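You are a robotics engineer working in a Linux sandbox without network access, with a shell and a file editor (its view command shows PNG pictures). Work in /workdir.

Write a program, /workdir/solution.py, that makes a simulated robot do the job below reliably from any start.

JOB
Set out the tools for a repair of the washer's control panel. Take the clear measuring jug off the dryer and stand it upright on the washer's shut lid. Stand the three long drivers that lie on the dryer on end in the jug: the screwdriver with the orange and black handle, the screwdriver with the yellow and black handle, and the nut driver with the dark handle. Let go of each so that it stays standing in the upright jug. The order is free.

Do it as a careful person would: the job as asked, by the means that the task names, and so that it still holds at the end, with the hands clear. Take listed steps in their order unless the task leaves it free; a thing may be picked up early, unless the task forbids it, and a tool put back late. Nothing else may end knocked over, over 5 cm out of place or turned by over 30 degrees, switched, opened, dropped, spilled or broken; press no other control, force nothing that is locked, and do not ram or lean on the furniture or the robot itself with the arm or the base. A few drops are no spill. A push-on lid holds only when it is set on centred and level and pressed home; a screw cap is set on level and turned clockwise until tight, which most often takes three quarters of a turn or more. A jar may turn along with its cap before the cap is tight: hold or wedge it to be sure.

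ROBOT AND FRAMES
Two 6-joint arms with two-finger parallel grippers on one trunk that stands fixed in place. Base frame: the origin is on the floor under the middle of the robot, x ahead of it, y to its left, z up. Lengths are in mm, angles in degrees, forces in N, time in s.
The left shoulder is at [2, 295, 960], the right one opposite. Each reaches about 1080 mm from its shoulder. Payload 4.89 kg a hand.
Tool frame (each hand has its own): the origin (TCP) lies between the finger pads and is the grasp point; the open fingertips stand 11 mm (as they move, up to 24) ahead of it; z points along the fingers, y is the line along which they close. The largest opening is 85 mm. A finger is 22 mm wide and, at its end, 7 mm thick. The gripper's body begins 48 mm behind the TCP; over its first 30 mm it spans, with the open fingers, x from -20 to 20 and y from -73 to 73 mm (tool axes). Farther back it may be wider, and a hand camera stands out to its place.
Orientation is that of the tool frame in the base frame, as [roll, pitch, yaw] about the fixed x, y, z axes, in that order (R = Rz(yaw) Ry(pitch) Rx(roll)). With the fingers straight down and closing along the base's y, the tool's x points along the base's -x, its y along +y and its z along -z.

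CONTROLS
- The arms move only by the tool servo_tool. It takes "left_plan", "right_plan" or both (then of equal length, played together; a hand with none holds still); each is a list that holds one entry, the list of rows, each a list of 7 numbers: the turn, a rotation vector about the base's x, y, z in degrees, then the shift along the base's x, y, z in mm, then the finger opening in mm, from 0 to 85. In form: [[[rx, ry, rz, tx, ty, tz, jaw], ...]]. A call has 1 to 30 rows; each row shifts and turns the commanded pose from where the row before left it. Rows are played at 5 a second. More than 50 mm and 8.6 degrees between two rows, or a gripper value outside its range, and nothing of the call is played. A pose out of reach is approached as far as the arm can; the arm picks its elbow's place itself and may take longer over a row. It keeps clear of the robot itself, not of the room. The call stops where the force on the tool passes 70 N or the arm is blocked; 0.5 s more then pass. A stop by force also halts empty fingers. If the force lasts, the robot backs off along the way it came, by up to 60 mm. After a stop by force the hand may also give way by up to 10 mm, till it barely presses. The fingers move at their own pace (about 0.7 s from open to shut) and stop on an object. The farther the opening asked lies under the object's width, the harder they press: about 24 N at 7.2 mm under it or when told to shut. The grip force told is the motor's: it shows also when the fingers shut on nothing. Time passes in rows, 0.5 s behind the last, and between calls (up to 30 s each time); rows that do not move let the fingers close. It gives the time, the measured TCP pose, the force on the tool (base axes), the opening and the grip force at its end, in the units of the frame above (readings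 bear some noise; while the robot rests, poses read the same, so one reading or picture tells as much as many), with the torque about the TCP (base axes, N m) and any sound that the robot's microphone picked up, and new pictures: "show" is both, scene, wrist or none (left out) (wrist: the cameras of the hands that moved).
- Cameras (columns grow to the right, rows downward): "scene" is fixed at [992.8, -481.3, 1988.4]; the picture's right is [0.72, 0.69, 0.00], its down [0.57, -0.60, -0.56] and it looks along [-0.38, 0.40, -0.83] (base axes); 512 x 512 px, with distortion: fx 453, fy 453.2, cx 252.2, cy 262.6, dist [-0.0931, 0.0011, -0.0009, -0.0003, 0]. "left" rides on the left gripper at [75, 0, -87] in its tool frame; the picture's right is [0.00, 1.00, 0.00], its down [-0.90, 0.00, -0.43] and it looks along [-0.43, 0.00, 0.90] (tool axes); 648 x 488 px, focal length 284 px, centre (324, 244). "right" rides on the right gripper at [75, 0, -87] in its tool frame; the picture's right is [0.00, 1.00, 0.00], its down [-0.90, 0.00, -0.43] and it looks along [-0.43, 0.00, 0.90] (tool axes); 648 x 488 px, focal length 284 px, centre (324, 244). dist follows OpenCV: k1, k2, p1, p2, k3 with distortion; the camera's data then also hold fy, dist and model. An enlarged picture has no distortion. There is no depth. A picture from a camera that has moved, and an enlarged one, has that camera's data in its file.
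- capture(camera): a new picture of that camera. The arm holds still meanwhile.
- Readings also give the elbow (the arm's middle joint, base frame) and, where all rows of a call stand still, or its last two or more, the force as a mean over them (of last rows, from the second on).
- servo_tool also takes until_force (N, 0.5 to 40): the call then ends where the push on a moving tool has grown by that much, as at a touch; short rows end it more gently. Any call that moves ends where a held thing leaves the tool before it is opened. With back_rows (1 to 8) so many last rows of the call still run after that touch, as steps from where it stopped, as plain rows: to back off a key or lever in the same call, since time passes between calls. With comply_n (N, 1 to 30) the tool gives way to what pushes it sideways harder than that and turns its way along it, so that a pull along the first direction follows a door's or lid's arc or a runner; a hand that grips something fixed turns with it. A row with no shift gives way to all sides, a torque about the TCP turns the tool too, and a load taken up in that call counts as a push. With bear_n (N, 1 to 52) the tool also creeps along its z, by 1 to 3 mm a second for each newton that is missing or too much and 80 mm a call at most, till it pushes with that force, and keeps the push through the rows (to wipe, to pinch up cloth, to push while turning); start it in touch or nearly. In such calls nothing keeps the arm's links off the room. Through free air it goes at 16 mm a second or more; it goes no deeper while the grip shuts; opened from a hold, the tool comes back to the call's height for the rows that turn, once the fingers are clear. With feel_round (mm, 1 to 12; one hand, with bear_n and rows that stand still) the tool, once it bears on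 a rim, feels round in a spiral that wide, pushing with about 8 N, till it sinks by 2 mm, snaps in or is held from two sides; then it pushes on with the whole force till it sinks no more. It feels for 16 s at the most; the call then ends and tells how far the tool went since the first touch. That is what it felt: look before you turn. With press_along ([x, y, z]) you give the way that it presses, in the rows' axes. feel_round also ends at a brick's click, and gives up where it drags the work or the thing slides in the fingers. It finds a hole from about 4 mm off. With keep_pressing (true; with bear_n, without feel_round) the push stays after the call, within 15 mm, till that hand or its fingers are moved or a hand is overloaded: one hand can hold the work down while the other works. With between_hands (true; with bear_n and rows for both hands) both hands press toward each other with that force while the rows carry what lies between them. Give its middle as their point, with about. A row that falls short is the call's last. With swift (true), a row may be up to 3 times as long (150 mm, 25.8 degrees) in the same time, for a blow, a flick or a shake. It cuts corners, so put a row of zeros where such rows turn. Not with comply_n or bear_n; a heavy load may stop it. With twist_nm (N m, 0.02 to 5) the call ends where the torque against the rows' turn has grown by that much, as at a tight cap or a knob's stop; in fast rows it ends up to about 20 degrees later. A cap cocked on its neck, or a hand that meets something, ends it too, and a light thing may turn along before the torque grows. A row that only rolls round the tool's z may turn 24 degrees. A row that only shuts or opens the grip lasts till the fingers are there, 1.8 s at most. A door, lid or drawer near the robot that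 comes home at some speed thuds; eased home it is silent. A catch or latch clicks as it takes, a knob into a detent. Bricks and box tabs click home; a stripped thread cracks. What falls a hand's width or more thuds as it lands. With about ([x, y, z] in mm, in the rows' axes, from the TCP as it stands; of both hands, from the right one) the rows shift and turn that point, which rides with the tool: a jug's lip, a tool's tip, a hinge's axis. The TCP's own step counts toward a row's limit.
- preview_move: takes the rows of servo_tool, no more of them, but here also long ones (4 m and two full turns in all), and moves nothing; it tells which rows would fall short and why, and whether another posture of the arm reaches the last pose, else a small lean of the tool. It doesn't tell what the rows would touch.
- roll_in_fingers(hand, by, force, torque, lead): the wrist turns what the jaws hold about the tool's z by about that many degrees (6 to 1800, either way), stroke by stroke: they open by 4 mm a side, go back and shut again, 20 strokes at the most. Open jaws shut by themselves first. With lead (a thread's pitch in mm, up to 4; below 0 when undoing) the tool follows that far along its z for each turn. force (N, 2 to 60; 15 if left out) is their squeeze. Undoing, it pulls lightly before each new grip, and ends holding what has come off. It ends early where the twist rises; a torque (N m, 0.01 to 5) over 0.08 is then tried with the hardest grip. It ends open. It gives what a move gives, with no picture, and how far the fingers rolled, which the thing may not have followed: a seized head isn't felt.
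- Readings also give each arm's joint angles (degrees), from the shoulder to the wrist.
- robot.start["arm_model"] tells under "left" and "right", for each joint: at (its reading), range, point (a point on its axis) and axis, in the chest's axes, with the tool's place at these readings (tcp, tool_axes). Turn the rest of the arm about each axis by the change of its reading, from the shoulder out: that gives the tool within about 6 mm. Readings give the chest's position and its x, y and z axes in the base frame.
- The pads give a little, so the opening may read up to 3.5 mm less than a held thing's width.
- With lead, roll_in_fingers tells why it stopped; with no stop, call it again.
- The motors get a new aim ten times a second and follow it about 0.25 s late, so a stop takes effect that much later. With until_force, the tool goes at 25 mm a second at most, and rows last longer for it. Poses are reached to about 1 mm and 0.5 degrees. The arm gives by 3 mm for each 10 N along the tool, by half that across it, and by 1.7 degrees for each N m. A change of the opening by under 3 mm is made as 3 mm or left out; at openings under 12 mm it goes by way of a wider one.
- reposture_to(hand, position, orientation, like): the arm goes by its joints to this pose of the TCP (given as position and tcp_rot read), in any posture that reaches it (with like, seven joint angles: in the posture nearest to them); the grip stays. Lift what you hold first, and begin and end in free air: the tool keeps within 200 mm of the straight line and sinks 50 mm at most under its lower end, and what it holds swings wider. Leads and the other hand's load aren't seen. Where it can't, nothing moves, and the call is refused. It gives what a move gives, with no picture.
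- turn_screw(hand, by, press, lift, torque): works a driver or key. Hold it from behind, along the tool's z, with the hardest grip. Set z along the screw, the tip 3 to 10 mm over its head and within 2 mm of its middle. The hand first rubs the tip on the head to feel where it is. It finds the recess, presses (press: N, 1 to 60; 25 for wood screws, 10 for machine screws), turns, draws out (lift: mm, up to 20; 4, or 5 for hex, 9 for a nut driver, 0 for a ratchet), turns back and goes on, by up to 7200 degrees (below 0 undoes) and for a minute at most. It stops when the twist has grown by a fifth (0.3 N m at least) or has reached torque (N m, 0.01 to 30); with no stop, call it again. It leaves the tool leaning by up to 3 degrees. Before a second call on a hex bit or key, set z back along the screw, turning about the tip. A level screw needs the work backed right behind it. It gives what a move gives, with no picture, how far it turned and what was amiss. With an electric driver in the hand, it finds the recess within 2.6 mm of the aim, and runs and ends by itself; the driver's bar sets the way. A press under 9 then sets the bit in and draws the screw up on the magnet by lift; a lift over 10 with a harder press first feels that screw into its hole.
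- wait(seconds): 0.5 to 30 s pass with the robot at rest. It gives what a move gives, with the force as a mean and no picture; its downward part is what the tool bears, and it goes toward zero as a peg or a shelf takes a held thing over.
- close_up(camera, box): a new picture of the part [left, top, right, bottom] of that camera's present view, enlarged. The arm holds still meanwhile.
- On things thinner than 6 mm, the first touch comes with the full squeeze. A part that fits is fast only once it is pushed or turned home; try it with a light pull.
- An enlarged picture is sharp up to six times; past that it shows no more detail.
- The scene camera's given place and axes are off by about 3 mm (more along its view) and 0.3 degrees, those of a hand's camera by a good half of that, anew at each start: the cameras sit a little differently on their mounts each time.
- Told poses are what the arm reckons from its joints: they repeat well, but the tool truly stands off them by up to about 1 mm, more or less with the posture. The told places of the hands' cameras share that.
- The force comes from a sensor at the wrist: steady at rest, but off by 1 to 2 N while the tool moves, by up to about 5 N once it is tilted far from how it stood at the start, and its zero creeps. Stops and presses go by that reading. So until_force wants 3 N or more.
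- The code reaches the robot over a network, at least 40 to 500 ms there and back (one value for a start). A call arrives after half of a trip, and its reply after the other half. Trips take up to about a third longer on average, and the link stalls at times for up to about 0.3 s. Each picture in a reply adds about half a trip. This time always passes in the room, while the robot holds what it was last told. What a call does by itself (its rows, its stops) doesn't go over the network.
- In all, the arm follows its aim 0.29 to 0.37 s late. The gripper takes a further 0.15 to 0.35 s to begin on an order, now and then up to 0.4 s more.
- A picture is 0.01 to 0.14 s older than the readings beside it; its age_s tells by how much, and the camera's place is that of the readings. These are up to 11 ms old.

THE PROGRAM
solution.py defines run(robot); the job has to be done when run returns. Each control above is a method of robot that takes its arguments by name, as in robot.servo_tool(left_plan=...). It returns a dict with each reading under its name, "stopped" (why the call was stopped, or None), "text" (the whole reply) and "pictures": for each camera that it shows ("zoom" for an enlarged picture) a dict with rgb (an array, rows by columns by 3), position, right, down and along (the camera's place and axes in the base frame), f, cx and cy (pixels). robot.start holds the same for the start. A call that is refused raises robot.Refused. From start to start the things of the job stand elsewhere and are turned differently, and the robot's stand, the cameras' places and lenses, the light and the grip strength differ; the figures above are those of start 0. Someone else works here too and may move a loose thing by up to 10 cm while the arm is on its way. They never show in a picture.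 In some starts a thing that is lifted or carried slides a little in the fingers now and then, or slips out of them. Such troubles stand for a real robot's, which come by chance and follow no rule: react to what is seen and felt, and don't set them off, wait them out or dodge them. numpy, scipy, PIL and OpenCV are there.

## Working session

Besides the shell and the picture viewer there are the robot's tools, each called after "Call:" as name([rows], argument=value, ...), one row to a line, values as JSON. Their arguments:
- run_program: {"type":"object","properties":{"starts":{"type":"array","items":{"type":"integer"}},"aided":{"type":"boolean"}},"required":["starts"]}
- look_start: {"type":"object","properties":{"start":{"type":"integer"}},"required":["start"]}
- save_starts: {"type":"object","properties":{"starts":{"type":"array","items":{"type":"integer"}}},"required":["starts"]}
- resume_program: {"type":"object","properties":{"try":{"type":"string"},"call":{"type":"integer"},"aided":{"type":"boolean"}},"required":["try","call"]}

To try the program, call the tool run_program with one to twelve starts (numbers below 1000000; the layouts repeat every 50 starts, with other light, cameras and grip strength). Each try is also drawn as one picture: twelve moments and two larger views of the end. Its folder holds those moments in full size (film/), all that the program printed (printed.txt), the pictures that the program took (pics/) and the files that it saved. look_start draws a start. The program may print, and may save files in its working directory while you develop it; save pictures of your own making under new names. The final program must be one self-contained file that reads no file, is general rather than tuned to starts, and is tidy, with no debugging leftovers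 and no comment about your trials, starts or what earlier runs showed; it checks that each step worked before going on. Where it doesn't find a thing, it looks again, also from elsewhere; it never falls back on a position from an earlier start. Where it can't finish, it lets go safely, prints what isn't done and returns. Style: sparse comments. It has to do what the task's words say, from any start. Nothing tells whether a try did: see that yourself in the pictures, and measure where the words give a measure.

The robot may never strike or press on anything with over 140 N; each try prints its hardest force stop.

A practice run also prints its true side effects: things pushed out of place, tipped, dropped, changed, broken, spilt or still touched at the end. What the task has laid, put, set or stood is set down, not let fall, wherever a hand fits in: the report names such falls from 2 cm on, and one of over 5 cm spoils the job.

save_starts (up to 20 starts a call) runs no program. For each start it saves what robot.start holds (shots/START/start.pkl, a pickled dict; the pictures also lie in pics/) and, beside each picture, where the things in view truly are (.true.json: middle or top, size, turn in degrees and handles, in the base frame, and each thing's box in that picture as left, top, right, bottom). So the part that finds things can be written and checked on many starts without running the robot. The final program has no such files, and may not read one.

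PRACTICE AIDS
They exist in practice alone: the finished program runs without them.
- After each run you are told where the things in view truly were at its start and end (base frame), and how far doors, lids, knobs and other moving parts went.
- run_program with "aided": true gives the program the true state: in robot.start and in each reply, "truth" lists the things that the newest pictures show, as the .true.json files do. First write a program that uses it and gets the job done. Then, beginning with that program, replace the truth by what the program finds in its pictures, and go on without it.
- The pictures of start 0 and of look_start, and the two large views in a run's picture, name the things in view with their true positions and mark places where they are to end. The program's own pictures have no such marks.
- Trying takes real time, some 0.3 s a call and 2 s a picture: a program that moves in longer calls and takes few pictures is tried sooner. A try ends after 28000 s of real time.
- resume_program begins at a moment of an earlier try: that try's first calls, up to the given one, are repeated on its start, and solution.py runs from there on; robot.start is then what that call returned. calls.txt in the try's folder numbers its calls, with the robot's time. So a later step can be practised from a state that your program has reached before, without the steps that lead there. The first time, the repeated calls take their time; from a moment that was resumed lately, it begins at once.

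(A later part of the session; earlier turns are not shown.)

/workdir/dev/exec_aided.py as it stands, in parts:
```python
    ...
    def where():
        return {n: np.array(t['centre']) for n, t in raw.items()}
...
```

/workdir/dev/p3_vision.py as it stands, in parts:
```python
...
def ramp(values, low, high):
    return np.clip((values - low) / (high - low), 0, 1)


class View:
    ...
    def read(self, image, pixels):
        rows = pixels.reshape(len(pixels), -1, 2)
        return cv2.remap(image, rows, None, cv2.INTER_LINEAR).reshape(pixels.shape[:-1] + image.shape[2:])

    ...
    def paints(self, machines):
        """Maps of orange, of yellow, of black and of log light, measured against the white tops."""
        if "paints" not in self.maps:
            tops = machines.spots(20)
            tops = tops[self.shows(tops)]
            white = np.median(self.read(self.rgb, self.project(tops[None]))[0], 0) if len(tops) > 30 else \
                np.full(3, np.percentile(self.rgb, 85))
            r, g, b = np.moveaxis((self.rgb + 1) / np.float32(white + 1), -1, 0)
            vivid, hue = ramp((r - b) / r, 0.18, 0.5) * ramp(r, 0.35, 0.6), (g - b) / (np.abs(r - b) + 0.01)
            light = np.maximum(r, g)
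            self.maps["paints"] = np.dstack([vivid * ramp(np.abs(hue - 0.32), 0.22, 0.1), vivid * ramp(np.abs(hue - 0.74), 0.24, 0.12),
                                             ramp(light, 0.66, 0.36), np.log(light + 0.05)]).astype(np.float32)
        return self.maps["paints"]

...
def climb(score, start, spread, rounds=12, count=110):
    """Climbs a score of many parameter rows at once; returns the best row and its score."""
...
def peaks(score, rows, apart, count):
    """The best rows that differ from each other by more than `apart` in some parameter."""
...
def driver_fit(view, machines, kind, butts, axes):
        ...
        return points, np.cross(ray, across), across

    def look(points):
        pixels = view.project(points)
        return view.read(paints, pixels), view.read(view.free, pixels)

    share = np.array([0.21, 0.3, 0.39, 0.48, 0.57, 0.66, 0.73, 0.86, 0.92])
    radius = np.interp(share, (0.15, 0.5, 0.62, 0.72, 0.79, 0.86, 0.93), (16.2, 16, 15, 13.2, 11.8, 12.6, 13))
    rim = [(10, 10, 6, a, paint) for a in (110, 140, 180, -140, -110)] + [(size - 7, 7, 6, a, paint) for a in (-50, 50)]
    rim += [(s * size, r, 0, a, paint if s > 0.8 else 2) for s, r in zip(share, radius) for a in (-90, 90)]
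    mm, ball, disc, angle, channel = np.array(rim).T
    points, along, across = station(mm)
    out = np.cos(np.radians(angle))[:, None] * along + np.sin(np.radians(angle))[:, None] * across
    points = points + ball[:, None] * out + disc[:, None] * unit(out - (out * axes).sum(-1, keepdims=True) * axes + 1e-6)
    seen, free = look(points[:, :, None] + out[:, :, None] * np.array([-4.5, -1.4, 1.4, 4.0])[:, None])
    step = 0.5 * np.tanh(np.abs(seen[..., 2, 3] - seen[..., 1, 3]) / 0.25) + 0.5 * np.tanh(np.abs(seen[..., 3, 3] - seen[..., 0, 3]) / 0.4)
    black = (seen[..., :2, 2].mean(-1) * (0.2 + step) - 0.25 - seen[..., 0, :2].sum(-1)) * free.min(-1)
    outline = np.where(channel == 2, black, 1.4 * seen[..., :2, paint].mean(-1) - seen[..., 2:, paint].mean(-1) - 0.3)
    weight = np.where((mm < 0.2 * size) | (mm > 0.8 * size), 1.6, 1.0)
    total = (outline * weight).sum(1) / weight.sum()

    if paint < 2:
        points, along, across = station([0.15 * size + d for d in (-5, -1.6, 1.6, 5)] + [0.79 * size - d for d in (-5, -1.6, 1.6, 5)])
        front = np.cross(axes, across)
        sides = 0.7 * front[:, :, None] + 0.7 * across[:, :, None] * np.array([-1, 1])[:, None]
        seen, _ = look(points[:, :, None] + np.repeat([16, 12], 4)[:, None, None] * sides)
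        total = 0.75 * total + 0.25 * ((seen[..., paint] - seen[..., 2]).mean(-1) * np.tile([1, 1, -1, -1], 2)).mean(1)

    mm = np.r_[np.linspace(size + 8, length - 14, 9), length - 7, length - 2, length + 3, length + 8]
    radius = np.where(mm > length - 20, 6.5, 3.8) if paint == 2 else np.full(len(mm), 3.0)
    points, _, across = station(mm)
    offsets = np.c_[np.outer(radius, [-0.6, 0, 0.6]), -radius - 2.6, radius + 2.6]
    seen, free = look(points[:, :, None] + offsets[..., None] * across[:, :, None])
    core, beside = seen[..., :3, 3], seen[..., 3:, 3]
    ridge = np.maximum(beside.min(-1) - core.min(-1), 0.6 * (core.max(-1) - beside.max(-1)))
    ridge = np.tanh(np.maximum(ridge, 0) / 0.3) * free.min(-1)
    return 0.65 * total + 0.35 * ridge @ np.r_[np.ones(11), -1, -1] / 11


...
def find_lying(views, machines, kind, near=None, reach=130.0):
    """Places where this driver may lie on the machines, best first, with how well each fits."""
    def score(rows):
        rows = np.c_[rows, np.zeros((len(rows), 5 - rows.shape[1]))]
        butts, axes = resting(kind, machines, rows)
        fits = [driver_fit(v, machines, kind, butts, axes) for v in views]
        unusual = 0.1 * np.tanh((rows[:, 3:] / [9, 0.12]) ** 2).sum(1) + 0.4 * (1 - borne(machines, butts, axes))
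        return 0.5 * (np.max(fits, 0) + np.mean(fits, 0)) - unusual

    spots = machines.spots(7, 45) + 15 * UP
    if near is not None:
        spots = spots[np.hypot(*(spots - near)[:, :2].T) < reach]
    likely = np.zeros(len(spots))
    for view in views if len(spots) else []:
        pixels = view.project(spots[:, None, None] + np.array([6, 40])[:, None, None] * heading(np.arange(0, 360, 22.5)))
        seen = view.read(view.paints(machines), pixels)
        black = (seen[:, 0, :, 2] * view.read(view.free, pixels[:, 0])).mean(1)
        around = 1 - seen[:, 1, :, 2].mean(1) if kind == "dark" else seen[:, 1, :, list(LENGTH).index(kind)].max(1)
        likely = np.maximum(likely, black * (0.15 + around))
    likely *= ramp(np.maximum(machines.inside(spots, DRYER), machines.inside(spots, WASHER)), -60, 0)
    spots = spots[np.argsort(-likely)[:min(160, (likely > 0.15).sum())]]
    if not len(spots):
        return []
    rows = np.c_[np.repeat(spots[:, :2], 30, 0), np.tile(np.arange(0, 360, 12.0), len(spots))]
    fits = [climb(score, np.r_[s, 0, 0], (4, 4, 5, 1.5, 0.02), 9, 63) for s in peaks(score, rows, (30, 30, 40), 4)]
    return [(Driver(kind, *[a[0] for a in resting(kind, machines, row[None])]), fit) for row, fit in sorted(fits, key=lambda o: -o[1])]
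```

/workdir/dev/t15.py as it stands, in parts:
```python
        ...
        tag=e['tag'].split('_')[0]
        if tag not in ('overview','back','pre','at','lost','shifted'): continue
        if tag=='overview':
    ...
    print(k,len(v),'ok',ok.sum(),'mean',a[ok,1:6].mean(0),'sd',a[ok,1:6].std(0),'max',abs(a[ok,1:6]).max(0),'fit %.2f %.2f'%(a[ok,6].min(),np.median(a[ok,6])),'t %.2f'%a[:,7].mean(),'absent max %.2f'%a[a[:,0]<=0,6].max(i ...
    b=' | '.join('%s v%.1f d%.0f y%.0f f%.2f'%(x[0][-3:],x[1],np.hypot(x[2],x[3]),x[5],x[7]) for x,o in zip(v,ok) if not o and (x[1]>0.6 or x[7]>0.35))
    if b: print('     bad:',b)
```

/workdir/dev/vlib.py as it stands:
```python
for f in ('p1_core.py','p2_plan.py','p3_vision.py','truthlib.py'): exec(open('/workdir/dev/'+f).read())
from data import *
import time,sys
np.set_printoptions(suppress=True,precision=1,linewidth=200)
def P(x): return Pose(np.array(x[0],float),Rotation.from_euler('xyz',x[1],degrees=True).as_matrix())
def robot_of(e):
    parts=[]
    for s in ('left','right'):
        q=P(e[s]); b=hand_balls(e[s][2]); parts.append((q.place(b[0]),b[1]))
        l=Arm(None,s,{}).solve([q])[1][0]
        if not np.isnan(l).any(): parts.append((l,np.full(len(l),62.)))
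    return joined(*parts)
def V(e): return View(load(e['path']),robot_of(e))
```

View /tmp/a.png

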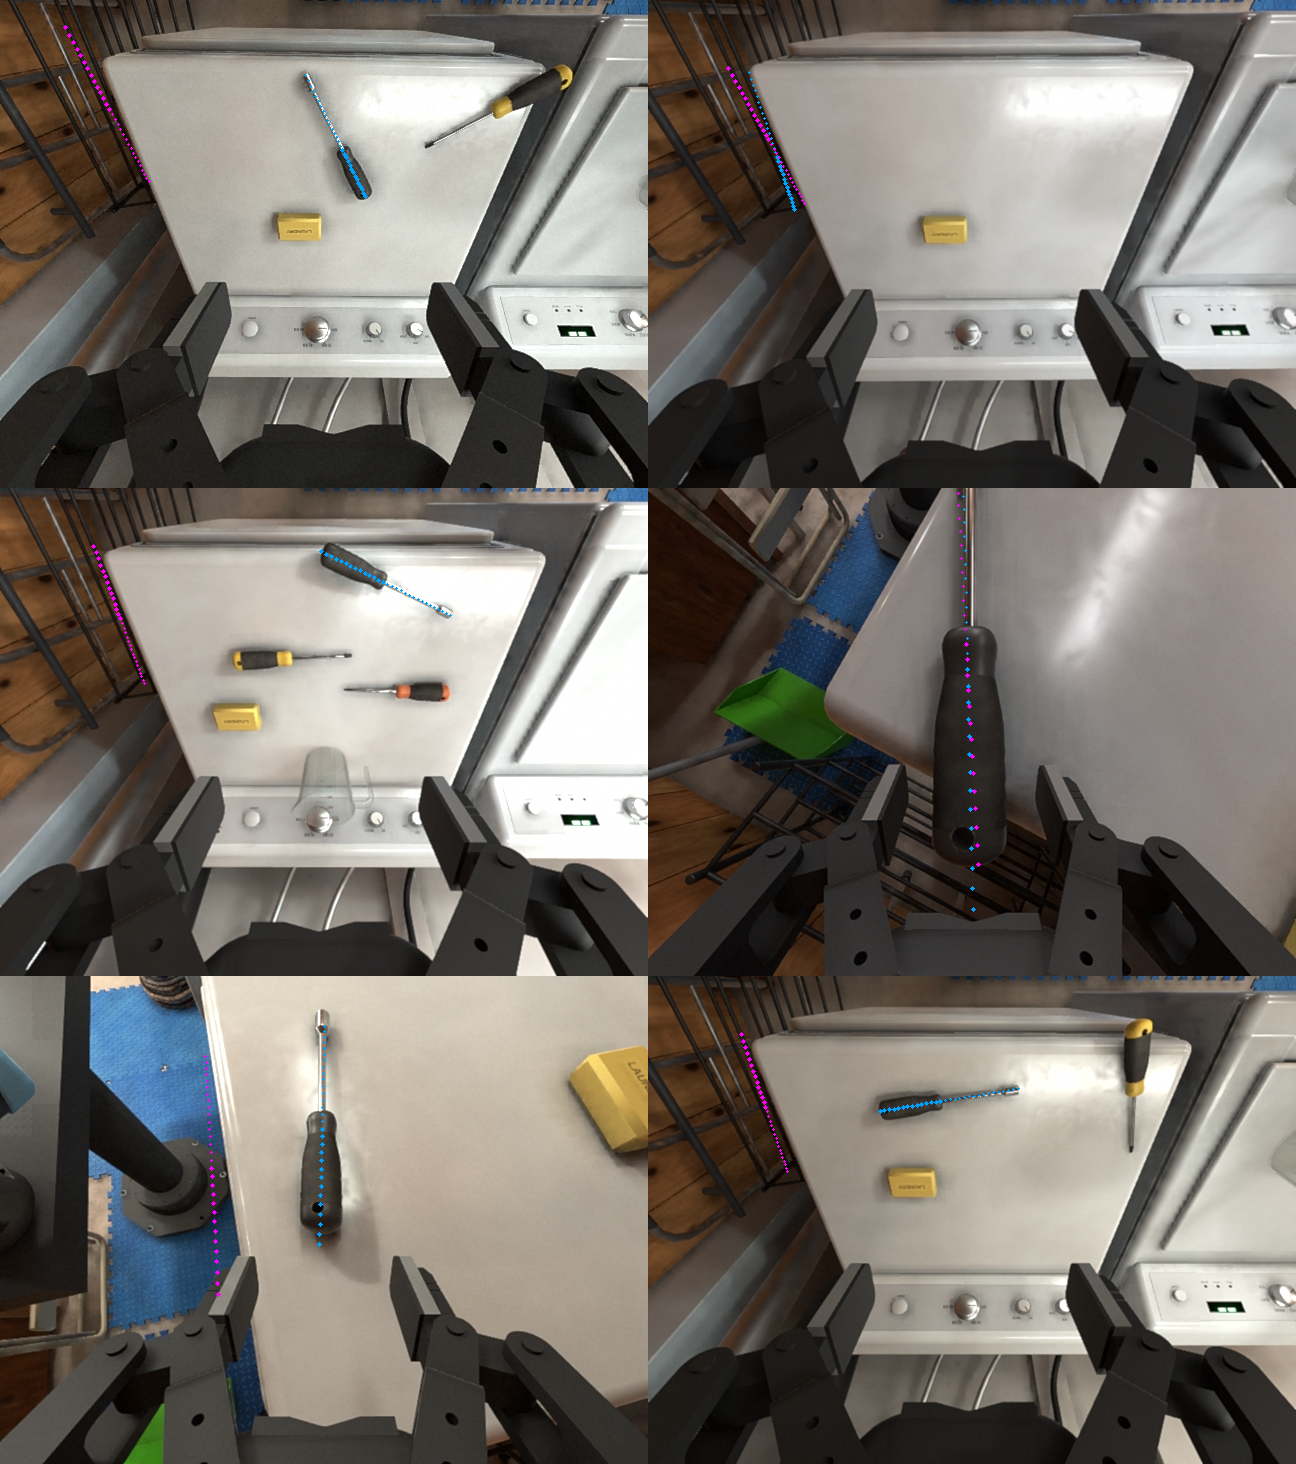

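```bash
cd /workdir/dev && python3 - <<'EOF'
s=open('p3_vision.py').read()
old=s[s.index("            vivid, hue = "):s.index("        return self.maps[\"paints\"]")]
new='''            light = np.maximum(np.maximum(r, g), b)
            strength, hue = (r - b) / light, (g - b) / (np.abs(r - b) + 0.01)
            vivid = ramp(strength, 0.18, 0.5) * ramp(r, 0.35, 0.6)
            self.maps["paints"] = np.dstack([vivid * ramp(np.abs(hue - 0.32), 0.22, 0.1), vivid * ramp(np.abs(hue - 0.74), 0.24, 0.12),
                                             ramp(light, 0.66, 0.38) * ramp(np.abs(strength), 0.55, 0.3), np.log(light + 0.05)])
'''
s=s.replace(old,new)
old=s[s.index("    step = 0.5 * np.tanh"):s.index("    outline = np.where(channel == 2")]
new='''    step = 0.5 * np.tanh(np.abs(seen[..., 2, 3] - seen[..., 1, 3]) / 0.25) + 0.5 * np.tanh(np.abs(seen[..., 3, 3] - seen[..., 0, 3]) / 0.4)
    step *= 0.45 + 0.55 * ramp(seen[..., 3, 3], -1.1, -0.7)
    black = (seen[..., :2, 2].mean(-1) * (0.25 + step) - 0.3 - seen[..., 0, :2].sum(-1)) * free.min(-1)
'''
s=s.replace(old,new)
s=s.replace("for a in (-50, 50)]","for a in (-60, -25, 25, 60)]")
s=s.replace('''    ridge = np.maximum(beside.min(-1) - core.min(-1), 0.6 * (core.max(-1) - beside.max(-1)))
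    ridge = np.tanh(np.maximum(ridge, 0) / 0.3) * free.min(-1)''','''    ridge = np.maximum(beside.min(-1) - core.min(-1), core.max(-1) - beside.max(-1))
    ridge = np.tanh(np.maximum(ridge, 0) / 0.25) * free.min(-1) * (0.35 + 0.65 * ramp(beside.min(-1), -1.1, -0.7))''')
s=s.replace('''    fits = [climb(score, np.r_[s, 0, 0], (4, 4, 5, 1.5, 0.02), 9, 63) for s in peaks(score, rows, (30, 30, 40), 4)]
''','''    fits = [climb(score, np.r_[s, 0, 0], (5, 5, 5, 0.5, 0.005), 6, 63) for s in peaks(score, rows, (20, 20, 40), 6)]
    fits = [climb(score, row, (3, 3, 1.2, 2, 0.03)) for row, _ in sorted(fits, key=lambda o: -o[1])[:3]]
''')
open('p3_vision.py','w').write(s)
s=open('t15.py').read()
s=s.replace("x[7]>0.35","x[7]>0.45").replace("if tag not in ('overview','back','pre','at','lost','shifted')","if tag not in ('overview','back','pre','at')")
open('t15.py','w').write(s)
EOF
time python3 t15.py | cut -c1-300
```

```text
('at', 'dark') 11 ok 11 mean [-0.5  0.1  0.  -0.9  0.4] sd [1.7 1.4 1.3 0.9 2.3] max [4.7 2.4 2.8 2.4 6.1] fit 0.63 0.79 t 0.25 absent max 0.00
('at', 'orange') 21 ok 21 mean [ 0.  -0.4 -0.3 -0.1  0. ] sd [2.3 0.7 1.3 0.6 0.7] max [5.  2.  2.9 1.1 1.5] fit 0.61 0.90 t 0.24 absent max 0.00
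('at', 'yellow') 15 ok 15 mean [-0.3 -0.3 -1.8 -0.1  0.3] sd [1.4 0.8 1.6 0.6 1.1] max [3.9 1.5 3.9 1.2 2.7] fit 0.62 0.92 t 0.23 absent max 0.00
('back', 'dark') 18 ok 2 mean [ 2.2  1.  -0.2  0.1  0.9] sd [1.  0.9 0.3 1.3 0.4] max [3.2 1.9 0.5 1.4 1.3] fit 0.43 0.58 t 0.26 absent max 0.47
     bad: rt1 v0.8 d510 y-125 f0.48 | rt2 v0.7 d425 y-21 f0.39 | t10 v0.7 d124 y-126 f0.42 | t17 v0.0 d374 y62 f0.46 | rt7 v0.0 d580 y73 f0.47
('back', 'orange') 18 ok 16 mean [ 0.  -0.7  0.4 -0.7  0.2] sd [2.  1.6 0.7 0.8 1.1] max [4.4 3.5 2.2 1.9 2. ] fit 0.69 0.81 t 0.26 absent max 0.13
     bad: t13 v0.8 d7 y-172 f0.36
('back', 'yellow') 18 ok 6 mean [-2.6  0.2 -1.8 -0.2  2.4] sd [1.3 1.7 1.3 1.2 0.8] max [4.9 3.7 3.1 1.7 3.4] fit 0.49 0.79 t 0.24 absent max 0.44
('overview', 'dark') 52 ok 43 mean [-0.2 -1.  -0.9 -0.2  2.2] sd [1.6 1.6 1.  0.9 0.8] max [5.  4.1 3.2 1.7 3.6] fit 0.61 0.82 t 0.26 absent max 0.44
('overview', 'orange') 52 ok 26 mean [-0.5 -0.8  0.2 -0.4  0.1] sd [2.3 1.9 0.6 1.1 1. ] max [5.7 4.1 2.4 2.9 2.6] fit 0.59 0.76 t 0.26 absent max 0.47
     bad: t10 v-1.0 d469 y-146 f0.47 | t16 v-1.0 d479 y172 f0.46
('overview', 'yellow') 52 ok 43 mean [-1.5 -0.3 -0.9 -0.8  1.1] sd [2.8 1.7 0.9 1.4 1.2] max [6.6 5.3 2.7 3.  3.6] fit 0.56 0.76 t 0.26 absent max 0.20
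('pre', 'dark') 20 ok 20 mean [-0.2 -0.4 -0.5 -0.2  1.3] sd [1.6 1.7 1.2 1.1 2.7] max [3.5 3.4 2.9 2.6 5.3] fit 0.62 0.78 t 0.24 absent max 0.00
('pre', 'orange') 36 ok 36 mean [ 1.2 -0.6 -0.   0.  -0.2] sd [1.6 1.1 0.9 0.4 0.7] max [5.1 3.2 2.  1.  2.5] fit 0.75 0.89 t 0.21 absent max 0.00
('pre', 'yellow') 27 ok 27 mean [ 0.6 -0.2 -1.6  0.1 -0.1] sd [2.2 1.3 1.2 0.7 1.5] max [5.4 3.5 5.2 2.5 5.1] fit 0.69 0.82 t 0.21 absent max 0.00
real	1m26.940s
user	1m27.973s
sys	0m0.929s
```

```bash
cd /workdir/dev && ls -la && cat p1_core.py
```

```text
total 172
drwxr-xr-x 2 agent agent  4096 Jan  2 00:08 .
drwxr-xr-x 7 agent agent  4096 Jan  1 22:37 ..
-rw-r--r-- 1 agent agent   841 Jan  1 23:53 data.py
-rw-r--r-- 1 agent agent  8829 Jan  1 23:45 exec_aided.py
-rw-r--r-- 1 agent agent  2142 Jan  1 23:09 exp_grasp.py
-rw-r--r-- 1 agent agent  1732 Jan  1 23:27 exp_jug.py
-rw-r--r-- 1 agent agent  3020 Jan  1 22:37 explore1.py
-rw-r--r-- 1 agent agent  1766 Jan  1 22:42 io_.py
-rw-r--r-- 1 agent agent  2088 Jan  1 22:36 kin.py
-rw-r--r-- 1 agent agent   639 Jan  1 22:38 montage.py
-rw-r--r-- 1 agent agent 14289 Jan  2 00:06 p1_core.py
-rw-r--r-- 1 agent agent 15331 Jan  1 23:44 p2_plan.py
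-rw-r--r-- 1 agent agent 16891 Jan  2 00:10 p3_vision.py
-rw-r--r-- 1 agent agent   345 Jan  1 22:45 t1.py
-rw-r--r-- 1 agent agent  1264 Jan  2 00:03 t10.py
-rw-r--r-- 1 agent agent  1212 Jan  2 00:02 t11.py
-rw-r--r-- 1 agent agent   867 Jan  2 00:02 t12.py
-rw-r--r-- 1 agent agent  1565 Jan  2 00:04 t13.py
-rw-r--r-- 1 agent agent  1510 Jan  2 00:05 t14.py
-rw-r--r-- 1 agent agent  1491 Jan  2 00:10 t15.py
-rw-r--r-- 1 agent agent  1012 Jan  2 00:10 t16.py
-rw-r--r-- 1 agent agent  1818 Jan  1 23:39 t2.py
-rw-r--r-- 1 agent agent  2239 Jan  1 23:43 t3.py
-rw-r--r-- 1 agent agent   916 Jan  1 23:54 t4.py
-rw-r--r-- 1 agent agent  1162 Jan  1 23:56 t5.py
-rw-r--r-- 1 agent agent   887 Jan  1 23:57 t6.py
-rw-r--r-- 1 agent agent   696 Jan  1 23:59 t7.py
-rw-r--r-- 1 agent agent   608 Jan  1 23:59 t8.py
-rw-r--r-- 1 agent agent  1095 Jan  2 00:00 t9.py
-rw-r--r-- 1 agent agent   977 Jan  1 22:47 truthlib.py
-rw-r--r-- 1 agent agent   630 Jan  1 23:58 vlib.py
"""Stand the measuring jug on the washer's lid, then stand the three long drivers in it."""
from dataclasses import dataclass, replace
from itertools import product

import cv2
import numpy as np
from scipy import ndimage, optimize
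from scipy.spatial.transform import Rotation

# Sizes of the things in mm. Plan extents (x0, x1, y0, y1) count from the middle of the lid.
DRYER_Z, LID_Z = 972.0, 992.0
LID = (-195.0, 205.0, -278.0, 278.0)
DRYER = (-232.0, 290.0, -1068.0, -400.0)
WASHER = (-275.0, 251.0, -337.0, 343.0)
JUG_H, JUG_FOOT, JUG_RIM, JUG_FLOOR, JUG_HANDLE = 145.0, 48.0, 60.0, 4.0, 93.0
LENGTH = {"orange": 204.0, "yellow": 214.0, "dark": 229.0}
HANDLE = {"orange": 100.0, "yellow": 107.0, "dark": 105.0}
NAME = {"orange": "orange screwdriver", "yellow": "yellow screwdriver", "dark": "nut driver"}

UP = np.array([0.0, 0.0, 1.0])
FINGERS_DOWN = np.diag([-1.0, 1.0, -1.0])
ARM_BASE = np.array([60.0, -420.0, 960.0])
UPPER_ARM, FOREARM, WRIST_SIDE, WRIST_LINK, TOOL = 425.0, 392.2, 133.3, 99.7, 242.0
JOINT_LOW = np.array([-100.0, -60.0, 14.0, -55.0, 25.0, -172.0])
JOINT_HIGH = np.array([120.0, 100.0, 150.0, 260.0, 155.0, 172.0])


class Trouble(Exception):
    """A step that did not work out."""


# ---------------------------------------------------------------- geometry

def unit(v):
    v = np.asarray(v) * 1.0
    return v / np.sqrt(np.einsum("...i,...i", v, v))[..., None]


def turn(axis, degrees):
    return Rotation.from_rotvec(unit(axis) * np.radians(degrees)).as_matrix()


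def heading(degrees):
    a = np.radians(degrees)
    return np.stack([np.cos(a), np.sin(a), np.zeros_like(a)], -1)


def bearing(v):
    return float(np.degrees(np.arctan2(v[1], v[0])))


def wrap(degrees):
    return (degrees + 180.0) % 360.0 - 180.0


def flat(v):
    return float(np.hypot(v[0], v[1]))


def frame(z, x):
    """Axes with z as given and x as near to the given one as can be."""
    z = unit(z)
    x = unit(x - (x @ z) * z)
    return np.stack([x, np.cross(z, x), z], 1)


def aim(azimuth, pitch):
    """Fingers raised by pitch from straight down towards azimuth, the camera behind them."""
    return turn(UP, azimuth) @ turn([0, 1, 0], -pitch) @ FINGERS_DOWN


def segment_distance(points, a, b):
    t = np.clip((points - a) @ (b - a) / ((b - a) @ (b - a)), 0, 1)
    return np.linalg.norm(points - a - t[..., None] * (b - a), axis=-1)


@dataclass
class Pose:
    p: np.ndarray
    R: np.ndarray

    def moved(self, shift):
        return Pose(self.p + shift, self.R)

    def backed(self, mm):
        return self.moved(-mm * self.R[:, 2])

    def turned(self, R, about):
        return Pose(about + R @ (self.p - about), R @ self.R)

    def place(self, local):
        return np.asarray(local) @ self.R.T + self.p

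    def local(self, points):
        return (np.asarray(points) - self.p) @ self.R


def sample(curve, mm=30.0, degrees=6.5):
    """Poses along curve(0..1), no more than one row apart."""
    probe = [curve(t) for t in np.linspace(0, 1, 7)]
    rows = 0.0
    for a, b in zip(probe, probe[1:]):
        angle = np.degrees(np.arccos(np.clip((np.trace(a.R.T @ b.R) - 1) / 2, -1, 1)))
        rows = max(rows, 6 * np.linalg.norm(b.p - a.p) / mm, 6 * angle / degrees)
    n = int(rows) + 1
    return [curve(k / n) for k in range(1, n + 1)]


def line(a, b, mm=30.0, about=np.zeros(3), spin=0.0):
    """From a to b with the tool's point `about` going straight, and `spin` degrees about the vertical."""
    rest = Rotation.from_matrix(turn(UP, -spin) @ b.R @ a.R.T).as_rotvec()
    start, end = a.place(about), b.place(about)

    def curve(t):
        R = turn(UP, spin * t) @ Rotation.from_rotvec(rest * t).as_matrix() @ a.R
        return Pose(start + t * (end - start) - R @ about, R)
    return sample(curve, mm)


# ---------------------------------------------------------------- things

@dataclass
class Jug:
    foot: np.ndarray
    yaw: float

    def balls(self):
        ring = heading(np.arange(0, 360, 30.0))
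        points = [self.foot + ring * (r - 6) + z * UP for r, z in ((50, 6), (55, 70), (60, 139))]
        points.append(self.foot + heading(self.yaw) * JUG_HANDLE + np.outer([30, 80, 130], UP))
        points = np.concatenate(points)
        return points, np.full(len(points), 6.0)

    def distance(self, points):
        d = points - self.foot
        r, z = np.hypot(d[..., 0], d[..., 1]), d[..., 2]
        wall = JUG_FOOT - 1 + (JUG_RIM - JUG_FOOT) * np.clip(z / JUG_H, 0, 1)
        out = np.hypot(r - wall, np.maximum(z - JUG_H, 0)) - 1.5
        h = heading(self.yaw)
        for (r0, z0), (r1, z1), size in (((60, 131), (JUG_HANDLE, 128), 10), ((JUG_HANDLE, 128), (JUG_HANDLE, 30), 10),
                                         ((-58, 125), (-68, 141), 5)):
            out = np.minimum(out, segment_distance(d, r0 * h + z0 * UP, r1 * h + z1 * UP) - size)
        return out


@dataclass
class Driver:
    kind: str
    butt: np.ndarray
    axis: np.ndarray

    @classmethod
    def lying(cls, kind, x, y, yaw, top):
        return cls(kind, np.array([x, y, top + 17.5]), unit(heading(yaw) - 0.058 * UP))

    @property
    def tip(self):
        return self.at(LENGTH[self.kind])

    @property
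    def yaw(self):
        return bearing(self.axis)

    def at(self, mm):
        return self.butt + np.multiply.outer(mm, self.axis)

    def balls(self):
        handle = np.linspace(16, HANDLE[self.kind] - 13, 5)
        shaft = np.linspace(HANDLE[self.kind] + 4, LENGTH[self.kind] - 4, 14)
        radii = np.r_[16, 16.5, 16, 14, 13, np.full(14, 5.0 if self.kind == "dark" else 3.5)]
        return self.at(np.r_[handle, shaft]), radii

    def distance(self, points):
        handle = segment_distance(points, self.at(16), self.at(HANDLE[self.kind] - 30)) - 16.5
        neck = segment_distance(points, self.at(16), self.at(HANDLE[self.kind] - 12)) - 13
        return np.minimum(np.minimum(handle, neck), segment_distance(points, self.at(16), self.tip) - 4.5)

    def held_by(self, pose):
        return Driver(self.kind, pose.local(self.butt), self.axis @ pose.R)

    def placed_by(self, pose):
        return Driver(self.kind, pose.place(self.butt), pose.R @ self.axis)


@dataclass
class Clutter:
    """Another low thing on the dryer, as a rounded bar."""
    a: np.ndarray
    b: np.ndarray
    radius: float

    def distance(self, points):
        level = points * [1, 1, 0] + self.a[2] * UP
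        beside = segment_distance(level, self.a, self.b) - self.radius
        above = points[..., 2] - (DRYER_Z + 31)
        return np.hypot(np.maximum(beside, 0), np.maximum(above, 0)) + np.minimum(np.maximum(beside, above), 0)


@dataclass
class Machines:
    lid: np.ndarray

    def inside(self, points, extent):
        """How far points lie within a plan extent; negative outside."""
        x, y = points[..., 0] - self.lid[0], points[..., 1] - self.lid[1]
        return np.minimum(np.minimum(x - extent[0], extent[1] - x), np.minimum(y - extent[2], extent[3] - y))

    def top(self, points):
        on = np.maximum(self.inside(points, DRYER), self.inside(points, WASHER)) > 0
        return np.where(self.inside(points, LID) > 0, LID_Z, np.where(on, DRYER_Z, DRYER_Z - 40))

    def spots(self, step, beyond=0.0):
        """A grid of points on both tops, reaching this far beyond their edges."""
        x, y = np.meshgrid(np.arange(WASHER[0] - beyond, DRYER[1], step), np.arange(DRYER[2] - beyond, WASHER[3] + beyond, step))
        points = self.lid + np.c_[x.ravel(), y.ravel(), 0 * x.ravel()]
        points[:, 2] = np.maximum(self.top(points), DRYER_Z)
        return points[np.maximum(self.inside(points, DRYER), self.inside(points, WASHER)) > -beyond]

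    def within(self, point, extent, margin):
        """The nearest point that lies this far inside a plan extent."""
        low, high = self.lid[:2] + extent[::2], self.lid[:2] + extent[1::2]
        return np.r_[np.clip(point[:2], low + margin, high - margin), point[2]]

    def distance(self, points):
        x, y, z = points[..., 0] - self.lid[0], points[..., 1] - self.lid[1], points[..., 2]
        lid = np.hypot(np.minimum(self.inside(points, LID), 0), np.maximum(z - LID_Z, 0))
        foot = np.where(y > WASHER[2] - 30, WASHER[1], DRYER[1])
        knobs = np.clip((z - DRYER_Z - 25) * 0.8, 0, 26)
        panel = np.maximum(0.9 * (foot - x) + 0.43 * (z - DRYER_Z) - knobs, z - 1135)
        walls = np.minimum(y - DRYER[2] + 380, DRYER[1] + 130 - x)
        return np.minimum(np.minimum(z - DRYER_Z, lid), np.minimum(panel, walls))


def hand_balls(jaw):
    """Balls that cover the hand and its camera, in the tool frame."""
    w, end = jaw / 2, fingertip(jaw)
    balls = [(0, 0, -100, 42), (0, 0, -140, 42), (0, 0, -190, 46), (0, 0, -TOOL, 60), (80, 0, -98, 28), (52, 0, -115, 22)]
    for s in (-1, 1):
        balls += [(x, s * (w + 4), end - back, 4.5) for x in (-7, 7) for back in (4.5, 15, 26, 36)]
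        balls += [(0, s * (w + 13), end - 48, 14), (0, s * (w + 17), -55, 17), (0, s * 46, -80, 21), (0, s * 18, -68, 22)]
    balls = np.array(balls, float)
    return balls[:, :3], balls[:, 3]


def fingertip(jaw):
    return 24.0 - 13.0 * (jaw / 85.0) ** 2.4


def clearance(poses, balls, obstacles):
    """The least gap between balls that ride with the tool and any obstacle."""
    points = np.einsum("nij,kj->nki", np.array([q.R for q in poses]), balls[0]) + np.array([q.p for q in poses])[:, None]
    return min([float((o.distance(points) - balls[1]).min()) for o in obstacles], default=np.inf)


# ---------------------------------------------------------------- arms

class Arm:
    def __init__(self, robot, side, readings):
        self.robot, self.side, self.readings = robot, side, readings
        self.mirror = np.array([1.0, 1.0 if side == "right" else -1.0, 1.0])
        self.base = ARM_BASE * self.mirror
        self.jaw = 85.0

    @property
    def pose(self):
        angles = self.readings[self.side + "_tcp_rot"]
        return Pose(np.array(self.readings[self.side + "_position"], float),
                    Rotation.from_euler("xyz", angles, degrees=True).as_matrix())

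    @property
    def width(self):
        return float(self.readings[self.side + "_grip_width"])

    @property
    def force(self):
        return np.array(self.readings[self.side + "_force"], float)

    def solve(self, poses):
        """Joint angles in the elbow-up posture (NaN out of reach), and points along the wrist and forearm."""
        R = np.array([q.R for q in poses])
        x, z = R[:, :, 0] * self.mirror, R[:, :, 2] * self.mirror
        w = np.array([q.p for q in poses]) * self.mirror - TOOL * z - ARM_BASE
        with np.errstate(invalid="ignore"):
            pan = np.degrees(np.arctan2(w[:, 1], w[:, 0]) - np.arcsin(WRIST_SIDE / (np.hypot(w[:, 0], w[:, 1]))))
            out, side = heading(pan), heading(pan + 90)
            link = unit(np.cross(side, z))
            wrist = w + WRIST_LINK * link
            u, v = (wrist * out).sum(1), wrist[:, 2]
            elbow = np.arccos((u * u + v * v - UPPER_ARM ** 2 - FOREARM ** 2) / (2 * UPPER_ARM * FOREARM))
            lift = np.arctan2(u, v) - np.arctan2(FOREARM * np.sin(elbow), UPPER_ARM + FOREARM * np.cos(elbow))
            bend = lift + elbow + np.arctan2(-link[:, 2], -(link * out).sum(1))
            swing = np.arccos((z * side).sum(1))
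            roll = np.arctan2((np.cross(link, x) * z).sum(1), (link * x).sum(1))
        joint = UPPER_ARM * (np.sin(lift)[:, None] * out + np.cos(lift)[:, None] * UP)
        end = wrist - WRIST_SIDE * side
        links = np.stack([wrist, end, (wrist + end) / 2, 0.75 * end + 0.25 * joint, (end + joint) / 2], 1)
        return np.c_[pan, np.degrees(np.c_[lift, elbow, bend, swing, roll])], (links + ARM_BASE) * self.mirror

    def forward(self, joints):
        pan, lift, elbow, bend, swing, roll = joints
        out, side = heading(pan), heading(pan + 90)
        up = [turn(side, a) @ UP for a in (lift, lift + elbow)]
        link = turn(side, lift + elbow - bend) @ -out
        z = turn(link, swing) @ side
        p = UPPER_ARM * up[0] + FOREARM * up[1] + WRIST_SIDE * side - WRIST_LINK * link + TOOL * z + ARM_BASE
        return Pose(p * self.mirror, frame(z * self.mirror, turn(z, roll) @ link * self.mirror))

    def slack(self, poses, obstacles=()):
        """Degrees to the nearest joint limit along a path; negative where the arm can't follow it."""
        joints, links = self.solve(poses)
        if np.isnan(joints).any() or np.abs(np.diff(joints[:, 5])).max(initial=0) > 170:
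            return -1.0
        if any(o.distance(links).min() < 70 for o in obstacles):
            return -1.0
        return float(np.minimum(joints - JOINT_LOW, JOINT_HIGH - joints).min())

    def sweep(self, a, b):
        """From a to b by even turns of the joints."""
        qa, qb = self.solve([a, b])[0]
        return sample(lambda t: self.forward(qa + t * (qb - qa)), 42.0, 7.5)

    def guided(self, a, b, about, knots):
        """Like sweep, but the tool's point `about` passes through knots, given as (share of the turn, point)."""
        qa, qb = self.solve([a, b])[0]
        knots = [(0.0, a.place(about))] + knots + [(1.0, b.place(about))]
        path = []
        for (s0, p0), (s1, p1) in zip(knots, knots[1:]):
            def curve(t):
                R = self.forward(qa + (s0 + t * (s1 - s0)) * (qb - qa)).R
                return Pose(p0 + t * (p1 - p0) - R @ about, R)
            path += sample(curve, 28.0)
        return path

    def play(self, path, jaw=None, **options):
        """Follows the path; returns why it was stopped, or None."""
        self.jaw = self.jaw if jaw is None else float(jaw)
        rows = [[*np.degrees(Rotation.from_matrix(b.R @ a.R.T).as_rotvec()), *(b.p - a.p), self.jaw]
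                for a, b in zip([self.pose] + path, path)]
        for part in np.array_split(np.round(rows, 3), (len(rows) + 29) // 30):
            reply = self.robot.servo_tool(**{self.side + "_plan": [part.tolist()]}, **options)
            self.readings.update(reply)
            if reply["stopped"]:
                return reply["stopped"]
        return None

    def grip(self, jaw, rows=3):
        self.jaw = float(jaw)
        self.readings.update(self.robot.servo_tool(**{self.side + "_plan": [[[0] * 6 + [self.jaw]] * rows]}))
```

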